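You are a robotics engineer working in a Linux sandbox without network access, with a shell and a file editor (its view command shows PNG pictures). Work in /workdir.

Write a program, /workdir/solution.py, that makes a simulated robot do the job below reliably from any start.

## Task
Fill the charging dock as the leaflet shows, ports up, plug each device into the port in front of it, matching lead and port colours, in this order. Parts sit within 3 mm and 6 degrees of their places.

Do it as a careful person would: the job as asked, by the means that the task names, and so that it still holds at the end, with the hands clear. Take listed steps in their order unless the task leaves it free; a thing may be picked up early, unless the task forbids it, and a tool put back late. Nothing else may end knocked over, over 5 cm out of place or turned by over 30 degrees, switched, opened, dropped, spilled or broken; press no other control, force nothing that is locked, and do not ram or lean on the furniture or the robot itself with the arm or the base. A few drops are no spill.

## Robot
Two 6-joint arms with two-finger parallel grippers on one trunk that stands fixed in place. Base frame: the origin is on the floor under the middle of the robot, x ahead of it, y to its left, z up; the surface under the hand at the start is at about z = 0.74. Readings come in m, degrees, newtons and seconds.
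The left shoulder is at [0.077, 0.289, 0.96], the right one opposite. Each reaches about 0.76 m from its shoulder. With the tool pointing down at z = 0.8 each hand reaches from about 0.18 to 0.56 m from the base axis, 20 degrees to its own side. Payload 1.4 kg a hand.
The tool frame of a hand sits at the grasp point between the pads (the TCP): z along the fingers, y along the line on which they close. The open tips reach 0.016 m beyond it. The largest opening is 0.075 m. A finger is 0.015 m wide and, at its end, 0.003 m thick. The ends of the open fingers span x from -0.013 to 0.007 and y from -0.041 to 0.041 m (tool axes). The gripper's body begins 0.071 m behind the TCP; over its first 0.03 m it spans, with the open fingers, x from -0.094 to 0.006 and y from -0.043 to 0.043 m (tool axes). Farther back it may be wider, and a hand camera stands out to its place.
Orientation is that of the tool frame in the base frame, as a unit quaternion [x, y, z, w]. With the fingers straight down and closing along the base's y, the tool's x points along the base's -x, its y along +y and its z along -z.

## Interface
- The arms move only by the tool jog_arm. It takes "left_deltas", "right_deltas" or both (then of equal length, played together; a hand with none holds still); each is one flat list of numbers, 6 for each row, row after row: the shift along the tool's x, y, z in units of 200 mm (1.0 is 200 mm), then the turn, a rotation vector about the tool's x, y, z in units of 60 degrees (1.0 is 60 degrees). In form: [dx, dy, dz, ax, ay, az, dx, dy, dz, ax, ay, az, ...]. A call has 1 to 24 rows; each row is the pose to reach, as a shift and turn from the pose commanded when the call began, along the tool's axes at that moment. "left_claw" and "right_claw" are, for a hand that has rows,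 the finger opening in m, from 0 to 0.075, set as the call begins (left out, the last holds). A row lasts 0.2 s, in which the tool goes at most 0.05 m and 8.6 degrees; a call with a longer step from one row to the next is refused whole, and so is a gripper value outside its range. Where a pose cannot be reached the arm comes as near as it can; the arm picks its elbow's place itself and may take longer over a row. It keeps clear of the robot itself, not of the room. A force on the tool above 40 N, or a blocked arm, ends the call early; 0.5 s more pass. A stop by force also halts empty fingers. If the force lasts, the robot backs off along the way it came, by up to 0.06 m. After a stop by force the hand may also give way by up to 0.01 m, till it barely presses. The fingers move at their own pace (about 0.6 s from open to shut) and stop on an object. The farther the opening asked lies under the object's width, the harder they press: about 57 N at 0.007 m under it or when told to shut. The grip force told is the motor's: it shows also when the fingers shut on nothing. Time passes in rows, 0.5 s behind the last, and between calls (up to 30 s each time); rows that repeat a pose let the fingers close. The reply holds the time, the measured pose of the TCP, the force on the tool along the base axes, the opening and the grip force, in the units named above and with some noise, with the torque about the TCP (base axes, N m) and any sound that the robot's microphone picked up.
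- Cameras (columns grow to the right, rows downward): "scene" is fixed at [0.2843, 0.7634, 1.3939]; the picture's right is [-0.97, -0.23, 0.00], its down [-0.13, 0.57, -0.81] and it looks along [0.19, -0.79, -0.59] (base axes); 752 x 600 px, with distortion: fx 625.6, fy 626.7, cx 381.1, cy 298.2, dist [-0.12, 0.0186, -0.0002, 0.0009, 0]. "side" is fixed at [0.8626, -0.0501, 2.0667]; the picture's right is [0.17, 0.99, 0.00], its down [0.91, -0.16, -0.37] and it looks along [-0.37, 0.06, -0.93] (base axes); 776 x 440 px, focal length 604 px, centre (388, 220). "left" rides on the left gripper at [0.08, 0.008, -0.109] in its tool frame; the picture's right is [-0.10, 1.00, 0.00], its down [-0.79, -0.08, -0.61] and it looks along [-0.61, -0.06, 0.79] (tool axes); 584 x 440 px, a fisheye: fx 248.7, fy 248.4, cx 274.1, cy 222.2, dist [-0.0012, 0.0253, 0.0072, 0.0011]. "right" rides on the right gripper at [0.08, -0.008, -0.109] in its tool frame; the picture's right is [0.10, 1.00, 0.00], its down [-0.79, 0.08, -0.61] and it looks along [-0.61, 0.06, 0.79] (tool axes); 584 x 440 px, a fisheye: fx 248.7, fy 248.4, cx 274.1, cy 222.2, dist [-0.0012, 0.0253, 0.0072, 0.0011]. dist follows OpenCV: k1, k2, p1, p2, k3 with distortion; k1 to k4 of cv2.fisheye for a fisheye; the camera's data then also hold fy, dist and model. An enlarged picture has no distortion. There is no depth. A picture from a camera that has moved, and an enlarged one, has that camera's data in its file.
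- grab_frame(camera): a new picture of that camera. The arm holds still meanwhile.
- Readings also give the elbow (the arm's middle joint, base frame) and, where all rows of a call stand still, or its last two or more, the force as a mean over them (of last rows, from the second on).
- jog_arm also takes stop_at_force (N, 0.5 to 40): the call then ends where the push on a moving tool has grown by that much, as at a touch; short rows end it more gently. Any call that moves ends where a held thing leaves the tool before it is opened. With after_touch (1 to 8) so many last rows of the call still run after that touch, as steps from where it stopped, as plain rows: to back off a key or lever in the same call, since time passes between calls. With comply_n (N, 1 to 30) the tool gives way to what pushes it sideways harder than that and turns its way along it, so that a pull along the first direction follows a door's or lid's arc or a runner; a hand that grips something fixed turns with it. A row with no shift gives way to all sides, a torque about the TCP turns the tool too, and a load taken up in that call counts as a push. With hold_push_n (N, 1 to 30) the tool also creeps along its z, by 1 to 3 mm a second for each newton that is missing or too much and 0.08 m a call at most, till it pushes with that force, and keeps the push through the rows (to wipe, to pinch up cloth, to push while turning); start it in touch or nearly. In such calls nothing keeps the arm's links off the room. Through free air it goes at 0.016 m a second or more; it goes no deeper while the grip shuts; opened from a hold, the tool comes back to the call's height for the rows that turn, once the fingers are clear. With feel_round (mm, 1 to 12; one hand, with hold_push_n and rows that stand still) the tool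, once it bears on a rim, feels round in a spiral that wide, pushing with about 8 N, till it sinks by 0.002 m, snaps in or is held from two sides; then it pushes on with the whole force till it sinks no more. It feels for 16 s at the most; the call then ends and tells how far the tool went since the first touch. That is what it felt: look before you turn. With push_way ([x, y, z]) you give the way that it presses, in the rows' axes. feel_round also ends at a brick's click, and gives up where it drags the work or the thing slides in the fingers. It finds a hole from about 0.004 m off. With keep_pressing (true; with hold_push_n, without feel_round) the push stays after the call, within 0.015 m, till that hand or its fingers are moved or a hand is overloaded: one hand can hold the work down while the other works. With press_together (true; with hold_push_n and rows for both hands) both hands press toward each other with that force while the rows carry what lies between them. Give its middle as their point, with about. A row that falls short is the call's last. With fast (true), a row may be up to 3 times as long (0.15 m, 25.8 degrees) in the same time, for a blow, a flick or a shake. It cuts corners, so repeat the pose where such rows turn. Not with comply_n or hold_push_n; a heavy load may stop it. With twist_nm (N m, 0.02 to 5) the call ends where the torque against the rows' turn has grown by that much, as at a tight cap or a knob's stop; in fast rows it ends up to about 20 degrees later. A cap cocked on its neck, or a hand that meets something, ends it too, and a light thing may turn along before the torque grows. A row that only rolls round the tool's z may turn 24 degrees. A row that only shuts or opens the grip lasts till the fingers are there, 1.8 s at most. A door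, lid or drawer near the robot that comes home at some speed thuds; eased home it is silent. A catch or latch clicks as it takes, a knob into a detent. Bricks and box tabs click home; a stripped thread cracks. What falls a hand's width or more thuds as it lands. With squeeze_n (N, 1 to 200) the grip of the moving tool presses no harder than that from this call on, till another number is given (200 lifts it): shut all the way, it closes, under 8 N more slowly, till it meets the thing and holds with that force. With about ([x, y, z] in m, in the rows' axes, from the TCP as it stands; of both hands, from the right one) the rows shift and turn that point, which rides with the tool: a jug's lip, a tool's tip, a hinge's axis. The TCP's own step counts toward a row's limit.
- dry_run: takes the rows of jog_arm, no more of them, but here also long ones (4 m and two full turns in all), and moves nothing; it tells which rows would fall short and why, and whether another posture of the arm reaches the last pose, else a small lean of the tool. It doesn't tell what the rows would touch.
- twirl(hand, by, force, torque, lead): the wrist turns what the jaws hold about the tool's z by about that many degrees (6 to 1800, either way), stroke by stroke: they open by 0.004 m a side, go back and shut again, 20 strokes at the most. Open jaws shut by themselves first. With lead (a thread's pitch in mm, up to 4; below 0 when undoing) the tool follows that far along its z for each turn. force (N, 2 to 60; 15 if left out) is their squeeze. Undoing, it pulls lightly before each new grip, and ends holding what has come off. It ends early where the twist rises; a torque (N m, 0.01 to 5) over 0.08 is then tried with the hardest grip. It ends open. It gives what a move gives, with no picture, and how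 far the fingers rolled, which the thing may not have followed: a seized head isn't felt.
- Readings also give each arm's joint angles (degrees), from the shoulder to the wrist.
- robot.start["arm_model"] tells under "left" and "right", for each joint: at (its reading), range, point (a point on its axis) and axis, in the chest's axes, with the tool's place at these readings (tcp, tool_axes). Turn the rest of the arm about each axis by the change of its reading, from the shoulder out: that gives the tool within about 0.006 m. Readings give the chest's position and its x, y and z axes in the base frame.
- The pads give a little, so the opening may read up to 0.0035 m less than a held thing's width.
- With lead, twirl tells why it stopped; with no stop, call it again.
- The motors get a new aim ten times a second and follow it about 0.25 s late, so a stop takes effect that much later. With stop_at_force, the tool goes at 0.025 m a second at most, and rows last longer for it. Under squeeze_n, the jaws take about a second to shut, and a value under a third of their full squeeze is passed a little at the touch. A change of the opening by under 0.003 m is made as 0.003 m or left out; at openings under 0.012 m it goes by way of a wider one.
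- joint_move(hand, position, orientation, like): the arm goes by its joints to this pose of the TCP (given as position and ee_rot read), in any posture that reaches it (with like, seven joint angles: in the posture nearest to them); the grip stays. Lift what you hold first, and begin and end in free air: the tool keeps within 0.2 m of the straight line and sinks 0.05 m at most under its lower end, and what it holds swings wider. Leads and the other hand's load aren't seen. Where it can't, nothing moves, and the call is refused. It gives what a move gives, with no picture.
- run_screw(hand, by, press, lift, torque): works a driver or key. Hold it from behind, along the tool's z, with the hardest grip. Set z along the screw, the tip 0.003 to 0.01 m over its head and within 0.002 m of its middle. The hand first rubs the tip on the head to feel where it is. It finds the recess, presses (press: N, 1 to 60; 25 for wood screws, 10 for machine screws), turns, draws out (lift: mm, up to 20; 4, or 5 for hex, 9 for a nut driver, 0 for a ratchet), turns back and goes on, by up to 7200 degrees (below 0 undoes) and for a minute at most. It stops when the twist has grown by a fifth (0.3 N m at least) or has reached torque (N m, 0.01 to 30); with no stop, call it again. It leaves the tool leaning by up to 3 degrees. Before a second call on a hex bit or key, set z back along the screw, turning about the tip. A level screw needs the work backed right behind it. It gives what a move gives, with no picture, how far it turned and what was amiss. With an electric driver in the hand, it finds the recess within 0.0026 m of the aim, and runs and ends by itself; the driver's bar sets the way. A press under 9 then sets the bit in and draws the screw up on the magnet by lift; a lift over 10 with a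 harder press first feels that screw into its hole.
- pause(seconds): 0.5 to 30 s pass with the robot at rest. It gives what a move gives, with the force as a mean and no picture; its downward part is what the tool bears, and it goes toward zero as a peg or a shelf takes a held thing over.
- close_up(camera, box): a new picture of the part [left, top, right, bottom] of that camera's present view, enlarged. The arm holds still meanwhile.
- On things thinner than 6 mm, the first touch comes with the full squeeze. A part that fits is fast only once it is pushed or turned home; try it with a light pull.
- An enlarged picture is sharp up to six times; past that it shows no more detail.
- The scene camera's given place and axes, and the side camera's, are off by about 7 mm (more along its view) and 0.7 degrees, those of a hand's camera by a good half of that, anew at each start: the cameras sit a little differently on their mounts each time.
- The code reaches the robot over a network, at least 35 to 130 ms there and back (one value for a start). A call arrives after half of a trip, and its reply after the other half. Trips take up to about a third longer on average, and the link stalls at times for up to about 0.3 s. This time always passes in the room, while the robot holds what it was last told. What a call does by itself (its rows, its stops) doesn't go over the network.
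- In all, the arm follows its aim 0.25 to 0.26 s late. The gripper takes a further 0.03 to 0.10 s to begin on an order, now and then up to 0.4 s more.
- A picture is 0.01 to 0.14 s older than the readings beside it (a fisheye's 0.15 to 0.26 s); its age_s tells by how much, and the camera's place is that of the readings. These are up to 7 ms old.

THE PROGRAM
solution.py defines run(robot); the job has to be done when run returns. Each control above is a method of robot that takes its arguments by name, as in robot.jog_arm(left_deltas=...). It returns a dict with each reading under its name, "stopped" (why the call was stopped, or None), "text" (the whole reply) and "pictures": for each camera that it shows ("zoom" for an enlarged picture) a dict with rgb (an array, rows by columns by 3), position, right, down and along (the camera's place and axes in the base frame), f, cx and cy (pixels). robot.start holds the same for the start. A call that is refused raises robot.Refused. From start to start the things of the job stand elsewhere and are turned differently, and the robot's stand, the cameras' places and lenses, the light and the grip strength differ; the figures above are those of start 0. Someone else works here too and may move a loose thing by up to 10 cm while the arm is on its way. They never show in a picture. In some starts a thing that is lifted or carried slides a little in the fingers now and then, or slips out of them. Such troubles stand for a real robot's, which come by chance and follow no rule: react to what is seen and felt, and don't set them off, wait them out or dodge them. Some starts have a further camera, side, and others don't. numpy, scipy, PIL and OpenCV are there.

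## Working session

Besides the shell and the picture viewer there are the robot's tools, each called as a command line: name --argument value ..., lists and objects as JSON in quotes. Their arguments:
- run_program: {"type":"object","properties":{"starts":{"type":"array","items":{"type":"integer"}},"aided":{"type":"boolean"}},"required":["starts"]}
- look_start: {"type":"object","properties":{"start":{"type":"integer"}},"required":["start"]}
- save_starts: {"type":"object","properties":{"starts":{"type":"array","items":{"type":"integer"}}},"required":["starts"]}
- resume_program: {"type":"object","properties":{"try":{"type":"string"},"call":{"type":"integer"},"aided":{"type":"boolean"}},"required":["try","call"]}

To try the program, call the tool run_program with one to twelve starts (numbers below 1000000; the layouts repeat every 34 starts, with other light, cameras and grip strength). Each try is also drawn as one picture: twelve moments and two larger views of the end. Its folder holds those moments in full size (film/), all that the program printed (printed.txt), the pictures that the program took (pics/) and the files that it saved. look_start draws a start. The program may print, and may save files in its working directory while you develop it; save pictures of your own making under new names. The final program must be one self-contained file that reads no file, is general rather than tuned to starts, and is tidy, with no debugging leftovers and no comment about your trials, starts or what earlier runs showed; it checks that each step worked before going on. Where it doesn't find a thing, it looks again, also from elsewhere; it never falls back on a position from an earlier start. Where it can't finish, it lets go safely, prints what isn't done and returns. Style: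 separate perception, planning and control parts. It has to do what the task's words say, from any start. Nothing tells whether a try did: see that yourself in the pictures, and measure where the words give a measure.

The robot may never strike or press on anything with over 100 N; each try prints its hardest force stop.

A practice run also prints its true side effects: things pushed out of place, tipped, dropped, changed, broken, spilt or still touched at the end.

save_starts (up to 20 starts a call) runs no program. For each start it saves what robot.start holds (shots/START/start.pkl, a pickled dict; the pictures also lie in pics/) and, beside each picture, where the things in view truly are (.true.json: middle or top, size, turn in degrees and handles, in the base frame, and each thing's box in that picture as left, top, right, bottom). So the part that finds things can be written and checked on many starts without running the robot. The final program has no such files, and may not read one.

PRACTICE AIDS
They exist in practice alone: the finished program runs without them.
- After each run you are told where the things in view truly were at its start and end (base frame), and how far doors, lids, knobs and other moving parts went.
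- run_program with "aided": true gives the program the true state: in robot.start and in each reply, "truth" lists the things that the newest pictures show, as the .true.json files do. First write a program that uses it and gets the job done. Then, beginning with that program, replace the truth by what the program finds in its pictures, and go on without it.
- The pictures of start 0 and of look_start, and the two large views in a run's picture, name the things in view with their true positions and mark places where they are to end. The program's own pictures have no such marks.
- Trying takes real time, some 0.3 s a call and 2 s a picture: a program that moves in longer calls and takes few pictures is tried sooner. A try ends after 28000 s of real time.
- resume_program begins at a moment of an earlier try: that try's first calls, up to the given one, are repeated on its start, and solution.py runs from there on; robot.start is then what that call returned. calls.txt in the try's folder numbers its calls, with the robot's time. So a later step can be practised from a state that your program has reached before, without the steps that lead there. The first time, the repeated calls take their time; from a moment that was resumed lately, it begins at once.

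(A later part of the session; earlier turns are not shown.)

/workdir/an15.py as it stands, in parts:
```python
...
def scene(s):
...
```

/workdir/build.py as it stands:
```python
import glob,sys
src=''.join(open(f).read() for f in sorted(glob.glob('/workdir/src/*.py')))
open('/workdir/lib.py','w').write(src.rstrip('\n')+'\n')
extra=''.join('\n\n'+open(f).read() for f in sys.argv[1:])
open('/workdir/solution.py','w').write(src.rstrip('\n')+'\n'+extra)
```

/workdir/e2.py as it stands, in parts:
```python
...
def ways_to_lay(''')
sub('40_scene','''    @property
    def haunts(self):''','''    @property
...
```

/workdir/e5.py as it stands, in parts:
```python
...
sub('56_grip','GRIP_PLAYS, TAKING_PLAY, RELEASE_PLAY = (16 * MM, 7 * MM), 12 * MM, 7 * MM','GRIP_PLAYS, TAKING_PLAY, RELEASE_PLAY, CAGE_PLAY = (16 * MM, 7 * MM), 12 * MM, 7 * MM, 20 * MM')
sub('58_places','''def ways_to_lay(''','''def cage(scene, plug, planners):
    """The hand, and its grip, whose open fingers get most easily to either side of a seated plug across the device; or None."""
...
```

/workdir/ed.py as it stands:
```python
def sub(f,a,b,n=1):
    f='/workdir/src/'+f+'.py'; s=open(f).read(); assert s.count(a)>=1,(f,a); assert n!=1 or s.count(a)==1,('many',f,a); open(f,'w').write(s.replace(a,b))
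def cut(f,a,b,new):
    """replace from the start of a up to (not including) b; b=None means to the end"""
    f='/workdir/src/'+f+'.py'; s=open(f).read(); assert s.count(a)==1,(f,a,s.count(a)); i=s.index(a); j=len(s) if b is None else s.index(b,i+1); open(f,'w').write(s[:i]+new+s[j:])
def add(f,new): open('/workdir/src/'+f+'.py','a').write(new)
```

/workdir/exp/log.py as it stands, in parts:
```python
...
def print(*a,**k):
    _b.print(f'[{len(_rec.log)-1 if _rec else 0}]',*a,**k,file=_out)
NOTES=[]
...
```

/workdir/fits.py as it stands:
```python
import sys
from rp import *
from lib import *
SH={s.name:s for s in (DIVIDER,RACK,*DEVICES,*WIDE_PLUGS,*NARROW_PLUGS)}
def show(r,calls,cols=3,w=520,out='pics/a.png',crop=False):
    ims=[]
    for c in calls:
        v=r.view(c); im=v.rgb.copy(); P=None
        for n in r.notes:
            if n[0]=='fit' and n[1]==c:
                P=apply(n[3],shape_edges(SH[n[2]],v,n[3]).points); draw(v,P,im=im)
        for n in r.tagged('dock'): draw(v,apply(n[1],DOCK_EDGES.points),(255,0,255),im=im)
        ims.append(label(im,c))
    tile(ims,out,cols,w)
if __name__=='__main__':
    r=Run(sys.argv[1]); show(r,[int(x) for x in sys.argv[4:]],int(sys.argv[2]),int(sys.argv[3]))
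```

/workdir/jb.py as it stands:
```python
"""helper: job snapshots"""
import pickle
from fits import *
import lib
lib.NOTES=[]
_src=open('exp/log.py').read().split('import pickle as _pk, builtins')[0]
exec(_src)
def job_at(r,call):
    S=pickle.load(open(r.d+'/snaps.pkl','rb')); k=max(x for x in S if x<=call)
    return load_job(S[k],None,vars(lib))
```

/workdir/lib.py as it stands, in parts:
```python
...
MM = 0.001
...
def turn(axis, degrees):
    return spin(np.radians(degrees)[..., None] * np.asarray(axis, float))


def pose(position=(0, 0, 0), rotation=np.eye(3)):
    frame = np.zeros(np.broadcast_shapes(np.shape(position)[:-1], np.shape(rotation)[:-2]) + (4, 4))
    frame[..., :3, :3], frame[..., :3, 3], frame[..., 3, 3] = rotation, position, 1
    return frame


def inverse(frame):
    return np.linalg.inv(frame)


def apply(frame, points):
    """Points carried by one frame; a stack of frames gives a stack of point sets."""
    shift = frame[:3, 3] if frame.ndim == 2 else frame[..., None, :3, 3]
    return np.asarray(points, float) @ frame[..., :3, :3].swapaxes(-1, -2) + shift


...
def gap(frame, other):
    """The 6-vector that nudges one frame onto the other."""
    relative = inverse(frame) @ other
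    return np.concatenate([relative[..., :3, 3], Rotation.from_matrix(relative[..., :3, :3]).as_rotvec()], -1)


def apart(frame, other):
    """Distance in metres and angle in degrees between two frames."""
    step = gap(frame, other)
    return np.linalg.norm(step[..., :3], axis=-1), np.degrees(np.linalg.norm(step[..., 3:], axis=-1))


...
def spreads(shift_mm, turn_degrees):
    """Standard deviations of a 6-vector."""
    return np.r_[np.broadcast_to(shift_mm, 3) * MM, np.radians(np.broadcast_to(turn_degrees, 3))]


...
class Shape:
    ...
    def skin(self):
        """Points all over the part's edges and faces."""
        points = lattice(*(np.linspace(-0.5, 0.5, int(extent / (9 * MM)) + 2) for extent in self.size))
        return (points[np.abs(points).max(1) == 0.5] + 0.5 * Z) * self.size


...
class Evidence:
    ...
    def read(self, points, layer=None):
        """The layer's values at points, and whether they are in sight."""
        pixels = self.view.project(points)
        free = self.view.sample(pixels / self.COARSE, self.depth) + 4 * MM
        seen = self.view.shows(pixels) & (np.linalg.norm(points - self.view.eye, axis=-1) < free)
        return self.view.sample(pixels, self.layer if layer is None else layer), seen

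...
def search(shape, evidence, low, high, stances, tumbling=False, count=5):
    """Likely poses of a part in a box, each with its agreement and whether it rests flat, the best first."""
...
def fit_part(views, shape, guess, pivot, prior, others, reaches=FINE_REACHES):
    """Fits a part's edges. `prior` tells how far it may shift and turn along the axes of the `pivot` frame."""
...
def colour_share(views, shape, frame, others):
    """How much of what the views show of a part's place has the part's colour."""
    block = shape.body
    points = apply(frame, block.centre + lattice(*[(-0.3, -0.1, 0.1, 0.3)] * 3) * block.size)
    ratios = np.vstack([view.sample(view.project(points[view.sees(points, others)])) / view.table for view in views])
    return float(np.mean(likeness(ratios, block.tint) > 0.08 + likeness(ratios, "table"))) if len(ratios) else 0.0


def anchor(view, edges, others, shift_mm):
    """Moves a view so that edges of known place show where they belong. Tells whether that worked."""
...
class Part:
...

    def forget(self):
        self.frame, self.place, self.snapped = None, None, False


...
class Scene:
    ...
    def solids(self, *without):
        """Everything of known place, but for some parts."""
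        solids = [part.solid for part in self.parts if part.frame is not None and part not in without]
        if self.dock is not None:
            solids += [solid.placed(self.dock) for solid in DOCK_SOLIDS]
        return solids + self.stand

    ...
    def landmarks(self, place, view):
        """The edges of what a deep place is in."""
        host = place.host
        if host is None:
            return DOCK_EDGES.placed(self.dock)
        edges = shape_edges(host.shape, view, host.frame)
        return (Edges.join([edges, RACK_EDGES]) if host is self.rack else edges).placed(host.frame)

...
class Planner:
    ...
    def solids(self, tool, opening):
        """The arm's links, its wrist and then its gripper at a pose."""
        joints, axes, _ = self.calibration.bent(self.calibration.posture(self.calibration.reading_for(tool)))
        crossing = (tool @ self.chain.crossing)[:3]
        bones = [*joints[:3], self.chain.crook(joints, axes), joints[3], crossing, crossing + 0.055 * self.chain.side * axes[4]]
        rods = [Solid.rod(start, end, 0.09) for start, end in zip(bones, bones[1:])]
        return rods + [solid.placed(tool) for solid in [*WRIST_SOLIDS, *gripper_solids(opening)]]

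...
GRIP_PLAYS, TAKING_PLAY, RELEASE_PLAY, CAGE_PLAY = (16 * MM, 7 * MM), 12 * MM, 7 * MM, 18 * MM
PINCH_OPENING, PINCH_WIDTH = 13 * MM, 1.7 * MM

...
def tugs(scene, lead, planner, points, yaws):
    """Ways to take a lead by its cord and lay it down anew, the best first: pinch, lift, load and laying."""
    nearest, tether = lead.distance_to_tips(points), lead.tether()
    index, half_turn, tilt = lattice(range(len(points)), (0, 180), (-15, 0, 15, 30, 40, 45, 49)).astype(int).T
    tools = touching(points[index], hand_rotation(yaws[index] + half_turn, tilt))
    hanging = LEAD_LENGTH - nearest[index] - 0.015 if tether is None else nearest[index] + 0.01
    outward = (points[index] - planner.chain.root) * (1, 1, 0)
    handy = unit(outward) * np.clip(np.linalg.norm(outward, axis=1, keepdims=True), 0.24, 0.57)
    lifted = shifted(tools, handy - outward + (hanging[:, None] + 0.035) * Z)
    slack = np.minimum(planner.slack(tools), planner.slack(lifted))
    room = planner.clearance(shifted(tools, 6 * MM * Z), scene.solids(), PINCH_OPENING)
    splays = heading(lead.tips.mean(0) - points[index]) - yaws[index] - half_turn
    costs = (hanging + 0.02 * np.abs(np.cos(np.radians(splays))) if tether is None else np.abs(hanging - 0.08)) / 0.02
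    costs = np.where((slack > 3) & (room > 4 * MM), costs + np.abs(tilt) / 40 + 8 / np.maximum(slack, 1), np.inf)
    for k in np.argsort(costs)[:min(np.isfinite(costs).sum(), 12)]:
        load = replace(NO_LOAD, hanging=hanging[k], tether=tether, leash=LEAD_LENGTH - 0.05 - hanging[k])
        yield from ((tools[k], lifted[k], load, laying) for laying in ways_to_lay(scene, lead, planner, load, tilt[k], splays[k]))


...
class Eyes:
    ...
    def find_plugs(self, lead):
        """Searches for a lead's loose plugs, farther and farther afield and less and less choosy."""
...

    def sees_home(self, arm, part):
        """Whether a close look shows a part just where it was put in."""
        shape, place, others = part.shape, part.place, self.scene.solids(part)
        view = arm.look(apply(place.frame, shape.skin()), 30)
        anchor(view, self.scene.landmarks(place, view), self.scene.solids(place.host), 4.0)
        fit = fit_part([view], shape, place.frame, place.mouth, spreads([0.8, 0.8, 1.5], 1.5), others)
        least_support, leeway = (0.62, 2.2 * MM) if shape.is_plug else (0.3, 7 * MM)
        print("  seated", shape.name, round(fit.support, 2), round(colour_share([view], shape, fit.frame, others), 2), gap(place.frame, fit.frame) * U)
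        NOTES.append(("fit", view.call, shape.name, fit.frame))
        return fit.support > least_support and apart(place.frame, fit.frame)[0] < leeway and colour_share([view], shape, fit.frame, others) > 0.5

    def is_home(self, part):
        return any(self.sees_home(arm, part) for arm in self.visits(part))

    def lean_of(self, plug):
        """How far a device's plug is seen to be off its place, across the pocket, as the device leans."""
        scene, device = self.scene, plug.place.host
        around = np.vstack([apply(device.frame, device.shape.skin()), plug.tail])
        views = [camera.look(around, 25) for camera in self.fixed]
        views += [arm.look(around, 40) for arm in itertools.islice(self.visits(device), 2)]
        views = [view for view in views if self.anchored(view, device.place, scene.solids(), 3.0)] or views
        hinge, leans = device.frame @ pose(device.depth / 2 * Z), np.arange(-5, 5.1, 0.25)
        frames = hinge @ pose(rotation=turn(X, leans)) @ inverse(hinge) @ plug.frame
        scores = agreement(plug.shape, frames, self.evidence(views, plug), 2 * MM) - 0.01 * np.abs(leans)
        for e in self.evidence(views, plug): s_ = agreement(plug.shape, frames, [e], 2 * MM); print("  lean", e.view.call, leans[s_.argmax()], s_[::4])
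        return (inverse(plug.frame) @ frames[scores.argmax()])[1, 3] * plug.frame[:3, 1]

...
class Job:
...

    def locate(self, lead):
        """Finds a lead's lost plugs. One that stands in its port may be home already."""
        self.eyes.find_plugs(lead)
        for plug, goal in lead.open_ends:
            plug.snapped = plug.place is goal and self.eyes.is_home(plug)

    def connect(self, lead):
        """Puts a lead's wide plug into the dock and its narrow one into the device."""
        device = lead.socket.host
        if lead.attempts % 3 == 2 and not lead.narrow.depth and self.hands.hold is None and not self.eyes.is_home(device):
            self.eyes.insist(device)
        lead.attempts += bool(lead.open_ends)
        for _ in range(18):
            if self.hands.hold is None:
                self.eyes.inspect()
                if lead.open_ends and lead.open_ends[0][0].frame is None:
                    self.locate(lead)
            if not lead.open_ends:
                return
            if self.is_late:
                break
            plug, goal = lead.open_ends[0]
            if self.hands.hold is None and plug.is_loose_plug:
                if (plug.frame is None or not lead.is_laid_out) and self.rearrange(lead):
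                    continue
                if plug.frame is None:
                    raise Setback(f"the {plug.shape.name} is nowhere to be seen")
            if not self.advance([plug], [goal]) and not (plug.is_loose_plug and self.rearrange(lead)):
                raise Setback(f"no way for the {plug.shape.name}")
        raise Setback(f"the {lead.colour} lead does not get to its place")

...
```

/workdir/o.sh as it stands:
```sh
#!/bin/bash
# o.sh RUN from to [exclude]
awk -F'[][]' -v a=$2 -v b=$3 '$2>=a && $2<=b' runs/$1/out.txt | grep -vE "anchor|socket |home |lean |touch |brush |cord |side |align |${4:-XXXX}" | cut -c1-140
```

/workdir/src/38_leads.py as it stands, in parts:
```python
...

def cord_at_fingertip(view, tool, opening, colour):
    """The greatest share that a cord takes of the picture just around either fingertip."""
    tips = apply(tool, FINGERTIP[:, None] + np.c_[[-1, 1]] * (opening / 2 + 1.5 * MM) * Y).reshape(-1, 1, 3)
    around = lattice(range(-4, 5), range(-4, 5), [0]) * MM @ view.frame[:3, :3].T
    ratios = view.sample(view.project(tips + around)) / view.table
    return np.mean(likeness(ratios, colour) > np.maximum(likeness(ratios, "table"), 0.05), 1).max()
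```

```bash
cd /workdir && python3 - <<'E'
from ed import *
sub('40_scene','''    def forget(self):
        self.frame, self.place''','''    def leanings(self, degrees):
        """The motions by which a device leans across its pocket, by each of some angles."""
        hinge = self.frame @ pose(self.depth / 2 * Z)
        return hinge @ pose(rotation=turn(X, np.array(degrees, float))) @ inverse(hinge)

    def forget(self):
        self.frame, self.place''')
cut('72_eyes','    def sees_home(self, arm, part):','    def is_home','''    def sees_home(self, arm, part):
        """Whether a close look shows a part just where it was put in, even if that is a device that leans by now."""
        shape, place, others = part.shape, part.place, self.scene.solids(part)
        least_support, leeway = (0.62, 2.2 * MM) if shape.is_plug else (0.3, 7 * MM)
        view = arm.look(apply(place.frame, shape.skin()), 30)
        for view.frame in place.host.leanings((0, -3, 3)) @ view.frame if place.is_socket else [view.frame]:
            anchor(view, self.scene.landmarks(place, view), self.scene.solids(place.host), 4.0)
            fit = fit_part([view], shape, place.frame, place.mouth, spreads([0.8, 0.8, 1.5], 1.5), others)
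            print("  seated", shape.name, round(fit.support, 2), round(colour_share([view], shape, fit.frame, others), 2), gap(place.frame, fit.frame) * U)
            NOTES.append(("fit", view.call, shape.name, fit.frame))
            if fit.support > least_support and apart(place.frame, fit.frame)[0] < leeway and colour_share([view], shape, fit.frame, others) > 0.5:
                return True
        return False

''')
sub('72_eyes','''        hinge, leans = device.frame @ pose(device.depth / 2 * Z), np.arange(-5, 5.1, 0.25)
        frames = hinge @ pose(rotation=turn(X, leans)) @ inverse(hinge) @ plug.frame
''','''        leans = np.arange(-5, 5.1, 0.25)
        frames = device.leanings(leans) @ plug.frame
''')
E
python3 build.py exp/log.py
cat > an110.py <<'E'
import re,sys
from jb import *
np.set_printoptions(suppress=True,precision=2,linewidth=200)
lib.U=np.r_[[1000]*3,[57.3]*3]
for run in sys.argv[1:]:
    r=Run(run)
    for l in open(r.d+'/out.txt'):
        m=re.match(r'\[(\d+)\]\s+seated (narrow \w+ plug) (.*)',l)
        if not m: continue
        c=int(m[1]); job=job_at(r,c); v=r.view(c)
        lead=[L for L in job.scene.leads if L.narrow.shape.name==m[2]][0]
        p=lead.narrow; p.place=lead.socket; p.frame=lead.socket.frame
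        class A:
            def look(s,*a): return v
        print('==',run,l.strip())
        print(job.eyes.sees_home(A(),p))
E
python3 an110.py 049_start95 048_start82 049_start101 2>&1 | cut -c1-130
```

```text
== 049_start95 [1440]   seated narrow red plug 0.36 0.52 [-0.31 -0.19  0.02  0.33 -0.23  0.1 ]
   anchor 0.19 10 [ 2.07  0.55  0.89 -0.01  0.09  0.03]
  seated narrow red plug 0.36 0.52 [-0.31 -0.19  0.02  0.33 -0.23  0.1 ]
   anchor 0.31 17 [ 2.07  1.41  1.56  0.07 -0.07  0.01]
  seated narrow red plug 0.33 0.05 [ 0.15 -0.38  1.01  0.29 -0.07  0.01]
   anchor 0.47 25 [ 1.04 -1.48 -3.9   0.14 -0.18  0.01]
  seated narrow red plug 0.91 1.0 [-0.07  1.18 -1.44 -1.13  0.81  0.06]
True
== 049_start95 [1442]   seated narrow red plug 0.37 0.36 [-0.11 -0.95 -0.57  0.01  0.24  0.1 ]
  seated narrow red plug 0.39 0.34 [ 0.01 -0.97 -0.54 -0.02 -0.06  0.09]
  seated narrow red plug 0.3 0.0 [ 0.17  0.27  2.03 -3.18  0.14  0.29]
   anchor 0.63 17 [-0.43  0.07 -1.7  -0.52  0.02 -0.15]
  seated narrow red plug 0.79 1.0 [-0.07  0.27  0.86 -0.69  0.08  0.09]
True
== 049_start95 [1444]   seated narrow red plug 0.14 0.5 [-0.02  0.14 -0.24 -0.25  0.16  0.05]
   anchor 0.29 12 [ 3.91  2.62  1.86 -0.02  0.   -0.17]
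  seated narrow red plug 0.14 0.5 [-0.02  0.14 -0.24 -0.25  0.16  0.05]
   anchor 0.4 17 [ 0.06  0.54  0.22  0.16 -0.08  0.05]
  seated narrow red plug 0.13 0.0 [-0.34 -0.45 -0.35  0.27 -0.15 -0.04]
   anchor 0.93 38 [ 2.11 -0.26 -2.86 -0.74  0.14 -0.76]
  seated narrow red plug 0.84 1.0 [-0.25  0.16  0.46  0.08  0.87  0.56]
True
== 049_start95 [1448]   seated narrow red plug 0.24 0.39 [ 0.17  0.2   0.69 -0.3   0.33 -0.17]
   anchor 0.39 16 [-1.29  0.75 -0.32  0.19  0.07  0.02]
  seated narrow red plug 0.24 0.39 [ 0.17  0.2   0.69 -0.3   0.33 -0.17]
   anchor 0.15 6 [-1.27  1.13 -0.07 -0.   -0.01 -0.  ]
  seated narrow red plug 0.26 0.0 [ 0.49 -0.27  0.26  0.05 -0.65 -0.04]
   anchor 0.76 31 [ 0.11  2.86 -3.45 -0.16  0.01 -0.01]
  seated narrow red plug 0.8 1.0 [-0.65  0.04  0.89 -1.39  1.36  1.24]
True
== 049_start95 [1450]   seated narrow red plug 0.6 1.0 [ 0.52  0.15  1.17 -0.07 -0.61 -0.4 ]
   anchor 0.85 52 [-0.    0.07 -0.05 -0.03 -0.06 -0.05]
  seated narrow red plug 0.6 1.0 [ 0.52  0.14  1.16 -0.08 -0.56 -0.38]
   anchor 0.82 49 [-0.13  5.64 -0.16 -0.03 -0.01  0.01]
  seated narrow red plug 0.55 1.0 [ 0.4  -0.39 -1.7   0.42 -0.13 -1.08]
   anchor 0.98 59 [ 0.11 -5.4  -0.27 -0.06  0.05  0.05]
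  seated narrow red plug 0.57 1.0 [ 0.52  0.06  0.69  0.   -0.88 -0.25]
False
== 049_start95 [1452]   seated narrow red plug 0.21 0.12 [-0.27 -0.53 -1.03  0.48 -0.21  0.08]
  seated narrow red plug 0.21 0.12 [-0.27 -0.53 -1.03  0.48 -0.21  0.08]
  seated narrow red plug 0.4 0.0 [ 0.13  1.92 -0.72 -0.16 -0.17 -0.06]
  seated narrow red plug 0.66 1.0 [-0.2   3.1  -0.26 -0.81 -0.08  0.63]
False
== 049_start95 [1456]   seated narrow white plug 0.8 0.84 [-0.34  0.02  0.91 -0.01  1.17  0.38]
   anchor 0.95 52 [-0.01 -0.02  0.06  0.05 -0.03  0.01]
  seated narrow white plug 0.81 0.84 [-0.33  0.03  0.95 -0.02  1.17  0.37]
True
== 049_start95 [1460]   seated narrow blue plug 0.86 1.0 [-0.46 -0.03  0.52 -0.8   1.82  1.08]
   anchor 0.88 45 [-0.02  0.03  0.11  0.04 -0.08  0.33]
  seated narrow blue plug 0.86 1.0 [-0.44 -0.04  0.57 -0.79  1.82  0.89]
True
== 049_start95 [1477]   seated narrow yellow plug 0.79 1.0 [-0.31 -0.12  0.4  -0.17  0.7  -0.69]
   anchor 0.9 36 [ 0.09 -0.32 -0.29  0.06 -0.02 -0.1 ]
  seated narrow yellow plug 0.8 1.0 [-0.31 -0.05  0.35 -0.06  0.78 -0.64]
True
== 048_start82 [1201]   seated narrow red plug 0.46 1.0 [-0.11  0.44  0.93  0.47  2.38  0.08]
   anchor 0.84 36 [-0.22 -0.02  0.31  0.   -0.04  0.07]
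  seated narrow red plug 0.52 1.0 [-0.08  0.54  0.97  0.67  2.45  0.09]
   anchor 0.33 12 [-0.61  0.79 -0.25 -0.05  0.   -0.07]
  seated narrow red plug 0.21 0.39 [ 0.29 -0.6   0.75  1.05  0.38 -0.  ]
   anchor 0.52 22 [ 1.11 -3.18 -1.58  0.41  0.07  0.27]
  seated narrow red plug 0.51 1.0 [ 0.36 -1.32  0.08  3.14  0.77  0.13]
False
== 048_start82 [1203]   seated narrow red plug 0.77 0.81 [ 0.66 -0.36  1.99  0.17  2.6   0.1 ]
   anchor 0.69 31 [ 0.19  0.25 -0.32 -0.09  0.05 -0.11]
  seated narrow red plug 0.76 0.81 [ 0.66 -0.33  1.99  0.27  2.58  0.24]
True
== 048_start82 [1207]   seated narrow white plug 0.84 0.19 [ 0.36 -0.08  0.63  0.53 -0.71  0.52]
   anchor 0.94 51 [-0.01 -0.    0.03  0.02 -0.03  0.02]
  seated narrow white plug 0.83 0.19 [ 0.35 -0.09  0.64  0.55 -0.73  0.5 ]
   anchor 0.57 31 [-0.24 -4.35 -0.19  0.48  0.71  0.28]
  seated narrow white plug 0.82 0.19 [ 0.13 -0.23 -0.05 -1.69 -0.16  0.3 ]
   anchor 0.67 37 [ 0.12  4.24 -0.01 -0.47 -0.78  0.03]
  seated narrow white plug 0.85 0.19 [ 0.47 -0.13  1.45  2.74 -1.24  0.56]
False
== 048_start82 [1209]   seated narrow white plug 0.72 0.8 [-0.46 -0.04  0.51 -0.12  1.61 -0.3 ]
   anchor 1.0 58 [-0.   -0.01  0.01 -0.03 -0.04 -0.04]
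  seated narrow white plug 0.72 0.8 [-0.47 -0.04  0.51 -0.11  1.56 -0.27]
True
== 048_start82 [1213]   seated narrow blue plug 0.82 0.97 [-0.22  0.28 -0.01 -0.16  0.34 -1.12]
   anchor 0.88 46 [-0.02 -0.01  0.16  0.16 -0.08 -0.  ]
  seated narrow blue plug 0.83 0.97 [-0.19  0.28  0.05 -0.27  0.37 -1.04]
True
== 049_start101 [1422]   seated narrow red plug 0.65 1.0 [-0.4   0.24  0.56  1.38  1.89  0.1 ]
   anchor 0.6 32 [ 0.1  -0.09 -0.88  0.09  0.08  0.02]
  seated narrow red plug 0.64 1.0 [-0.33  0.3   0.65  1.5   1.94  0.03]
True
== 049_start101 [1426]   seated narrow white plug 0.79 0.8 [ 0.37  0.69  0.58  0.54 -1.44 -0.34]
   anchor 0.91 50 [-0.02  0.01  0.09 -0.07 -0.06 -0.02]
  seated narrow white plug 0.79 0.8 [ 0.35  0.69  0.61  0.49 -1.48 -0.32]
True
== 049_start101 [1442]   seated narrow blue plug 0.78 1.0 [0.08 0.01 0.04 0.44 1.38 0.64]
   anchor 0.92 46 [-0.04 -0.01  0.1   0.04 -0.08  0.21]
  seated narrow blue plug 0.78 1.0 [0.08 0.02 0.11 0.42 1.35 0.61]
True
```

```bash
cd /workdir && cat > an111.py <<'E'
import re,glob,sys,numpy as np
for b in sys.argv[1:]:
    rows=[]
    for d in sorted(glob.glob(f'runs/{b}_start*')):
        L=open(d+'/out.txt').read().split('\n')
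        for i,l in enumerate(L):
            if ' TUG ' in l:
                nums=re.findall(r'-?\d+\.?\d*(?:e-?\d+)?',l.split('TUG')[1]); tilt=-float(nums[5]) 
                sq=[];laid=None;sb=''
                for m in L[i+1:i+25]:
                    if 'pinched' in m: sq.append(round(float(m.split()[-1])))
                    elif 'laid' in m: laid=round(float(m.split()[-1])); break
                    elif 'SETBACK' in m: sb=m[m.index('SETBACK')+8:][:50]; break
                rows.append((abs(round(tilt)),d[-3:],[round(float(x)) for x in nums[1:3]],sq,laid,sb,round(float(nums[-1]),2)))
    print(b,len(rows))
    for r in sorted(rows): print(*r)
E
python3 an111.py 048
```

```text
048 57
0 t84 [329, -308] [10] 8  0.18
0 t85 [334, -373] [] None the right arm was stopped: stopped in row 2 (right 0.18
0 t90 [226, -484] [9] 9  0.18
0 t90 [373, -134] [] None the right arm was stopped: stopped in row 2 (right 0.18
0 t90 [427, -318] [0] None the fingers missed the white lead 0.16
0 t91 [328, -456] [10] 10  0.2
0 t91 [336, -189] [] None the right arm was stopped: stopped in row 4 (right 0.21
0 t91 [375, -225] [8] 7  0.18
0 t93 [306, -438] [10] 11  0.18
15 t82 [363, -468] [8] 7  0.18
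15 t82 [372, -201] [9] 7  0.2
15 t82 [408, -356] [10] 8  0.19
15 t84 [374, -184] [8] 6  0.19
15 t85 [315, -320] [8] 7  0.24
15 t85 [385, -183] [9] 8  0.21
15 t85 [417, -377] [9] 8  0.22
15 t85 [433, -329] [10] 11  0.18
15 t86 [332, -349] [] None the right arm was stopped: stopped in row 2 (right 0.18
15 t86 [366, -303] [10] 8  0.2
15 t88 [249, -304] [11] 9  0.21
15 t88 [430, -419] [8] 7  0.18
15 t89 [383, -413] [10] 10  0.18
15 t90 [443, -509] [9] 9  0.18
15 t91 [336, -235] [2] None the fingers missed the red lead 0.23
15 t91 [449, -463] [8] 7  0.18
15 t92 [348, -308] [10] 9  0.18
15 t93 [322, -147] [] None the right arm was stopped: stopped in row 2 (right 0.2
15 t93 [456, -399] [7] 6  0.18
30 t84 [485, -421] [] None the right arm was stopped: stopped in row 2 (right 0.18
30 t84 [550, -379] [8] 7  0.19
30 t85 [588, -186] [0] None the fingers missed the red lead 0.15
30 t86 [368, -113] [7] 7  0.19
30 t86 [564, -283] [7] 6  0.19
30 t89 [473, -273] [6] 7  0.24
30 t89 [522, -371] [7] 7  0.18
30 t90 [503, -381] [] None the right arm was stopped: stopped in row 2 (right 0.19
30 t90 [549, -456] [] None the right arm was stopped: stopped in row 2 (right 0.18
30 t91 [545, -469] [7] 6  0.18
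30 t92 [509, -374] [8] 8  0.18
30 t93 [520, -350] [] None the right arm was stopped: stopped in row 3 (right 0.18
40 t84 [388, -67] [5] 5  0.22
40 t85 [638, -408] [5] 5  0.19
40 t86 [383, -228] [5] 5  0.24
40 t86 [523, -281] [6] None the right arm was stopped: stopped in row 5 (right 0.24
40 t86 [596, -314] [8] 8  0.18
40 t88 [372, -22] [6] 6  0.21
40 t88 [590, -350] [5] 6  0.18
40 t88 [649, -302] [6] 7  0.18
40 t89 [613, -372] [5] 6  0.18
45 t82 [670, -385] [7] 8  0.18
45 t84 [641, -463] [5] 5  0.18
45 t90 [588, -548] [8] 8  0.19
45 t93 [696, -391] [7] 6  0.18
49 t82 [723, -485] [7] 8  0.18
49 t91 [732, -364] [6] 6  0.18
49 t92 [634, -314] [8] 9  0.18
49 t92 [704, -306] [7] 8  0.18
```

```bash
cd /workdir && cat an90.py | head -30; python3 an90.py 049 96:600:605 99:240:245 99:423:428 99:510:515 104:347:352 2>&1 | cut -c1-260
```

```text
import pickle,numpy as np,sys,glob
np.set_printoptions(suppress=True,precision=1,linewidth=200)
for a in sys.argv[2:]:
    s,f,t=a.split(':')[:3]; print('==',s)
    log=pickle.load(open(glob.glob(f'runs/{sys.argv[1]}_start{s}')[0]+'/log.pkl','rb'))[0]
    for k in range(int(f),int(t)+1):
        n,kw,r=log[k]
        if n!='jog_arm' or 'refused' in r: print(k,n,kw.get('camera'),r.get('refused','')); continue
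        h='left' if 'left_deltas' in kw else 'right'
        extra=[l for l in r['text'].split('\n') if 'reach' in l or 'heard' in l.lower()]
        print(k,h[0],len(kw[h+'_deltas'])//6,'claw',kw.get(h+'_claw'),'P',np.array(r[h+'_position'])*1000,'F',r[h+'_ft_force'],'w',round(r[h+'_width']*1000,1),r[h+'_finger_force'],*([np.array(r[h+'_joint angles'])[[0,1,3,4,5,6]]] if a.count(':')>2 else []),(r['stopped'] or '')[:70],*[e[:230] for e in extra])
== 96
600 l 2 claw None P [547.5  -1.9 836.3] F [5.4, -2.3, 3.7] w 55.1 53.2 
601 l 2 claw None P [547.9  -1.4 836. ] F [5.2, -2.3, 4.5] w 55.1 53.3 
602 l 8 claw None P [548.3  -3.1 834.3] F [-2.4, 2.2, 7.2] w 55.1 53.9 
603 l 7 claw None P [550.9   1.2 853.1] F [-12.3, 5.6, 0.0] w 55.1 53.1 
604 l 4 claw 0.0 P [551.2   1.  854. ] F [-5.9, 2.4, -0.3] w 55.1 53.7 
605 l 3 claw None P [551.2   1.  854. ] F [-6.2, 1.9, -0.5] w 55.1 54.1 
== 99
240 l 4 claw None P [ 493.  -132.1  822.4] F [0.1, 2.6, 10.6] w 55.0 59.1 
241 l 4 claw None P [ 499.4 -130.2  816. ] F [-1.0, 2.2, 5.0] w 55.0 59.2 
242 l 8 claw None P [ 499.3 -128.5  808.2] F [-1.7, 1.6, 6.5] w 55.0 58.9 
243 l 10 claw None P [ 498.9 -126.7  801.2] F [-4.1, 6.4, 10.0] w 55.0 58.8  left hand out of reach, approached as far as the arm can: row 7 (row 7: the arm is stretched; short by 0.003 m and 0.0 degrees)
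244 l 4 claw 0.0 P [ 499.3 -127.5  801.4] F [-0.9, 2.8, 10.4] w 55.0 58.5 
245 l 11 claw None P [521.  -34.4 838.4] F [4.4, -2.2, -0.9] w 55.0 58.8 
== 99
423 l 2 claw None P [511.8 -22.6 815.7] F [-1.6, 0.1, 1.0] w 55.0 58.9 
424 l 2 claw None P [511.7 -23.  814.3] F [-2.5, 1.0, 0.4] w 55.0 58.5 
425 close_up left 
426 close_up side 
427 l 4 claw 0.0 P [511.7 -22.9 814.3] F [-2.5, 1.5, 2.3] w 55.0 58.9 
428 l 22 claw None P [352.4  32.3 895.7] F [1.6, -0.9, -2.0] w 55.0 58.7 
== 99
510 l 2 claw None P [600.3 421.3 927.5] F [11.0, -0.5, 1.2] w 62.0 0.1 
511 close_up left 
512 l 19 claw None P [591.6 485.  918.7] F [-4.5, -2.8, -1.7] w 62.0 0.0 
513 close_up left 
514 l 15 claw None P [427.9  58.7 968.7] F [-2.5, 1.0, -1.3] w 62.0 0.0 
515 grab_frame left 
== 104
347 l 2 claw None P [600.1  72.3 831.8] F [-5.2, 2.8, -0.2] w 55.9 0.0 
348 l 14 claw None P [616.8  75.3 811.7] F [-4.2, 1.6, -0.5] w 55.9 0.0 
349 l 4 claw 0.0 P [616.9  75.5 811.9] F [1.0, -0.6, -0.3] w 39.8 58.2 
350 l 7 claw None P [614.7  76.3 833.4] F [6.3, -2.8, -1.0] w 39.8 58.2 
351 l 4 claw 0.0 P [614.7  76.3 833.4] F [4.6, -2.5, -1.8] w 39.8 58.0 
352 l 4 claw 0.0 P [614.7  76.3 833.4] F [5.5, -3.2, -1.9] w 39.8 57.8 
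```

```bash
cd /workdir && ./o.sh 049_start96 585 612 "tap " | tail -22; echo; ./o.sh 049_start104 340 360 | tail; echo; ./o.sh 049_start99 420 430 | tail -5; echo;  ./o.sh 049_start99 505 514 | tail -8
```

```text
[603] SETBACK the divider does not go in
[604] PUT 5.0 True [555.29   6.87 760.  ]
[608]   gauge divider 2 0.61 48 1.0 [0.01 0.35 0.01 0.4  0.04 0.04]

[343]   measure divider 0.87 33 1.0 [ 0.18 -0.06  0.13 -0.77 -0.06 -0.07]
[343] PICK speaker 11.3 left [  7.42 -40.03  -0.05] 0.016
[346]   measure speaker 0.82 99 0.72 [-0.46 -2.71  0.4   0.02  0.04  2.24]
[349]   gripped 39.800000000000004 40.0 [ 1.  -0.6 -0.3]
[350] PUT 2.1 True [ 515.7  -106.75  754.  ]
[350] SETBACK no free way for the arm
[351] PUT 5.1 True [ 515.7  -106.75  754.  ]
[351] SETBACK no free way for the arm
[352] ASIDE speaker 1.2 [ 394.09 -212.4   740.24] [-0.    0.01  1.  ]

[420]   gauge divider 2 0.7 75 0.56 [-0.04 -0.01 -0.01  0.08 -0.02  0.15]
[426]   gauge divider 2 0.56 59 0.34 [-0.08  0.94 -0.02  0.89  0.08  0.22]
[426] SETBACK the divider is not in the hand as it should be
[427] PUT 12.0 False [267.   182.02 742.25]

[505]   measure divider 0.08 6 0.97 [ 0.09  0.76 -1.56 -0.31  0.01  0.03]
[508]   measure divider 0.36 27 0.78 [11.94 -5.05 -6.39 -0.84 -0.2   0.38]
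[511]   measure divider 0.45 33 0.88 [11.12 -3.06 -7.47 -0.83 -0.81  0.79]
[513]   measure divider 0.39 29 0.53 [-5.59 -0.34 -8.57  0.18 -0.53  0.01]
[513] SETBACK the divider is nowhere to be seen
```

```bash
cd /workdir && python3 - <<'E'
from ed import *
sub('56_grip','13 * MM, 1.7 * MM','13 * MM, 2.0 * MM')
sub('58_places','costs + np.abs(tilt) / 40 + 8 / np.maximum(slack, 1), np.inf)','costs + np.abs(tilt) / 40 + 1.5 * (tilt > 30) + 8 / np.maximum(slack, 1), np.inf)')
cut('38_leads','\n\ndef cord_at_fingertip',None,'')
cut('90_job','    def locate(self, lead):','    def connect','''    def locate(self, lead):
        """Finds a lead's lost plugs. One that stands in its port, or is nowhere else to be seen, may be home already."""
        self.eyes.find_plugs(lead)
        for plug, goal in lead.open_ends:
            found = plug.frame is not None
            if not found:
                plug.frame, plug.place = goal.frame, goal
            plug.snapped = plug.place is goal and self.eyes.is_home(plug)
            if not (found or plug.snapped):
                plug.forget()

''')
E
tail -5 src/38_leads.py; python3 build.py exp/log.py; grep -h -B12 "  plug " runs/049_start*/out.txt | grep -c "spot"; python3 - <<'E'
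import re,glob
# how often does a search end with a plug still lost
for d in sorted(glob.glob('/workdir/runs/04[89]_start*')):
    L=open(d+'/out.txt').read().split('\n'); n=0; out=[]; first=None
    for l in L:
        if ' spot ' in l:
            n+=1; first=first or l[:6]
        elif re.search('TUG|PICK|RAKE|SETBACK',l):
            if n>5: out.append((first,n))
            n=0; first=None
    if out: print(d[-7:],out)
E
```

```text
    pixels = view.project(apply(mouth, lattice((-6, 0, 6), range(-11, 12), range(12)) * MM))
    backdrop, ratios = view.on_level(pixels, mouth[2, 3]), view.sample(pixels) / view.table
    inside_ring = np.min(RING_SIZE[:2] / 2 - np.abs(apply(inverse(mouth), backdrop)[:, :2]), 1)
    plain = (np.abs(inside_ring - 2 * MM) > 4.5 * MM) & view.sees(backdrop, others)
    return np.sum(plain & (likeness(ratios, colour) > np.maximum(likeness(ratios, "dock"), 0.05))) / max(plain.sum(), 50)
359
start84 [('[617] ', 7), ('[683] ', 6), ('[741] ', 7), ('[801] ', 10), ('[878] ', 7)]
start85 [('[667] ', 10), ('[765] ', 7), ('[835] ', 8), ('[918] ', 9), ('[1939]', 9), ('[2053]', 10)]
start86 [('[440] ', 6), ('[498] ', 7), ('[562] ', 7), ('[633] ', 8), ('[707] ', 6), ('[1353]', 7)]
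start90 [('[640] ', 8), ('[709] ', 9), ('[786] ', 9), ('[866] ', 7), ('[1102]', 7), ('[1176]', 8), ('[1266]', 7), ('[1329]', 8), ('[1511]', 21)]
start91 [('[459] ', 8), ('[525] ', 11)]
start93 [('[720] ', 10), ('[811] ', 8), ('[887] ', 10), ('[975] ', 10), ('[1065]', 10), ('[1369]', 9), ('[1470]', 9), ('[1557]', 7), ('[1629]', 8), ('[1709]', 8)]
tart100 [('[1123]', 13)]
tart101 [('[860] ', 13), ('[956] ', 11), ('[1044]', 6), ('[1111]', 10), ('[1192]', 10), ('[1325]', 14), ('[1448]', 12), ('[1548]', 18), ('[1705]', 16), ('[1830]', 12)]
tart104 [('[1150]', 9), ('[1262]', 8), ('[1342]', 20), ('[1523]', 6), ('[1583]', 15)]
start94 [('[1082]', 8), ('[1148]', 9), ('[1221]', 10), ('[1304]', 7), ('[1373]', 9), ('[1451]', 7), ('[1514]', 9)]
start95 [('[1573]', 7), ('[1706]', 15)]
start98 [('[543] ', 6)]
```

```bash
cd /workdir && ./o.sh 049_start104 1090 1800 "spot |gauge|press|dip|down|WATCH|offered|examine" | head -60
```

```text
[1090]   measure narrow blue plug 0.46 53 1.0 [ 1.03 -0.88  0.92 -2.54 -0.71  2.  ]
[1092]   measure narrow blue plug 0.62 87 1.0 [ 0.22 -0.13  1.49 -0.33 -0.18 -4.27]
[1094]   measure narrow blue plug 0.47 53 1.0 [ 1.36 -0.69 -1.26 -2.24 -0.98  5.79]
[1098]   gripped 7.1000000000000005 7.5 [0.5 0.7 4.7]
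[1100] PUT 14.8 False [320.    -1.39 930.  ]
[1100] PASS left [-0.48 -0.05  0.88] [ -0.   -10.14  34.01] [ 0.   0.8 -0.6]
[1110]   taken 7.1000000000000005 7.5 [ 0.   0.6 -0.1]
[1113] PUT 0.4 True [515.53 -50.75 839.5 ]
[1127]   TRY 0 True 1.0 False
[1154]   plug wide yellow plug 1.55 [366.89   9.56 747.26] [ 0.77 -0.25  0.59] -0.55
[1213] NOTUG 0
[1213] PICK wide yellow plug 14.8 left [-18.06 -35.9    0.  ] 0.016
[1217]   measure wide yellow plug 0.63 102 1.0 [ 2.69  2.21 -2.85  3.84 -0.15  6.57]
[1224] NOTUG 0
[1224] PICK wide yellow plug 18.4 right [158.86  33.01   0.  ] 0.016
[1227]   measure wide yellow plug 0.71 104 1.0 [ 0.04 -1.07  0.13 -0.71 -1.27 -0.7 ]
[1231]   gripped 8.5 9.000000000000002 [-0.9 -2.1  1.7]
[1233] PUT 11.9 False [324.79 -18.2  930.  ]
[1233] PASS right [-0.74  0.17  0.65] [-0.   -2.96 34.74] [ 0.    0.42 -0.91]
[1244]   taken 14.3 9.000000000000002 [-0.9  0.1 -1.9]
[1246] SETBACK the left hand missed the wide yellow plug
[1248] ASIDE wide yellow plug 1.1 [ 271.23 -193.34  748.4 ] [ 0.5  -0.87  0.  ]
[1266]   plug wide yellow plug 1.61 [ 322.69 -147.11  749.52] [ 0.25 -0.97  0.  ] -0.5
[1303]   plug narrow yellow plug 1.1 [464.51 -20.87 829.64] [ 0.46  0.65 -0.61] 0.7
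[1309] NOTUG 5
[1309] PICK wide yellow plug 10.9 right [-75.78  37.    -0.  ] 0.016
[1313]   measure wide yellow plug 0.78 123 1.0 [-1.17  0.44 -0.04  1.84 -2.79 -5.5 ]
[1317]   gripped 18.4 9.000000000000002 [-1.  -1.1  6.4]
[1319] PUT 0.6 True [ 445.7  -106.97  767.3 ]
[1327] SETBACK the wide yellow plug is not in the hand as it should be
[1329] ASIDE wide yellow plug 2.1 [ 275.59 -195.1   744.76] [0.3  0.52 0.8 ]
[1336]   seated speaker 0.96 0.92 [-0.08 -0.02 -1.47  0.05 -0.19 -0.18]
[1346]   plug wide yellow plug 1.48 [ 282.14 -157.25  754.86] [ 0.92 -0.4  -0.07] -0.13
[1475] NOTUG 4
[1475] PICK wide yellow plug 11.1 right [-23.42  37.    -0.  ] 0.016
[1477]   measure wide yellow plug 0.56 87 1.0 [ 0.34 -2.82 -0.56 -4.86 -1.86 10.65]
[1481]   gripped 16.1 9.000000000000002 [-1.9 -0.5  5.5]
[1483] PUT 0.5 True [ 445.7  -106.97  767.3 ]
[1501]   TRY 0 True 1.0 False
[1511]   STOP the right arm was stopped: stopped in row 3 (right hand): the force on the tool passed its limit at 40 N (the readings are fro
[1559]   plug narrow yellow plug 1.09 [466.16 -16.1  827.71] [ 0.42  0.53 -0.74] 0.44
[1559] PICK narrow yellow plug 17.8 right [123.63  18.13 -45.4 ] 0.016
[1562]   measure narrow yellow plug 0.36 61 0.28 [ -0.46   8.84  -5.4    9.72 -11.62  -1.14]
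[1564]   measure narrow yellow plug 0.38 60 0.52 [ -0.93   0.64   0.     3.78  -0.13 -14.17]
[1566]   measure narrow yellow plug 0.39 60 0.02 [-0.48 -1.18  0.58 -2.48  2.64 -3.13]
[1568]   measure narrow yellow plug 0.39 67 0.39 [-0.44  0.18 -0.17  0.65  0.4   4.04]
[1571]   measure narrow yellow plug 0.25 38 0.08 [-1.55 -0.78 -0.08 -2.49  3.93 -4.1 ]
[1573]   measure narrow yellow plug 0.54 85 0.5 [-0.22 -0.16  0.02 -0.87  1.31  5.57]
[1576]   measure narrow yellow plug 0.3 46 0.02 [-0.08  0.66 -0.33 -1.17  2.34  1.03]
[1576] SETBACK the narrow yellow plug is not where it was
[1688] NOTUG 0
[1688] DRAW 6.1
[1691]   measure wide yellow plug 0.8 75 1.0 [-0.12 -0.13  1.17 -1.28 -0.16 -0.37]
[1694]   gripped 16.1 16.8 [0.4 0.9 1. ]
[1695]   pull 10 [ 1.77  0.34  3.32  0.14 -0.36 -0.09] [ -0.4  -0.4 -13.4] {'snap'}
[1696]   pull 17 [26.92 11.24 25.43  2.38 -6.26 -0.35] [-1.2 -0.5 -0.8] {'pop', 'snap'}
[1701] PUT 0.5 True [ 445.7  -106.97  767.3 ]
[1715]   TRY 0 True 0.0 False
[1731]   TRY 1 True 1.0 False
[1753]   plug narrow yellow plug 1.52 [ 279.86 -174.97  747.25] [0.88 0.48 0.07] -0.07
```

```bash
cd /workdir && python3 build.py exp/log.py && python3 -c "import ast;ast.parse(open('solution.py').read())" && python3 -m pyflakes lib.py 2>/dev/null | grep -v "NOTES\|SNAP\|'U'" | head; rm -rf src_055; cp -r src src_055
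```

```text
(no output)
```

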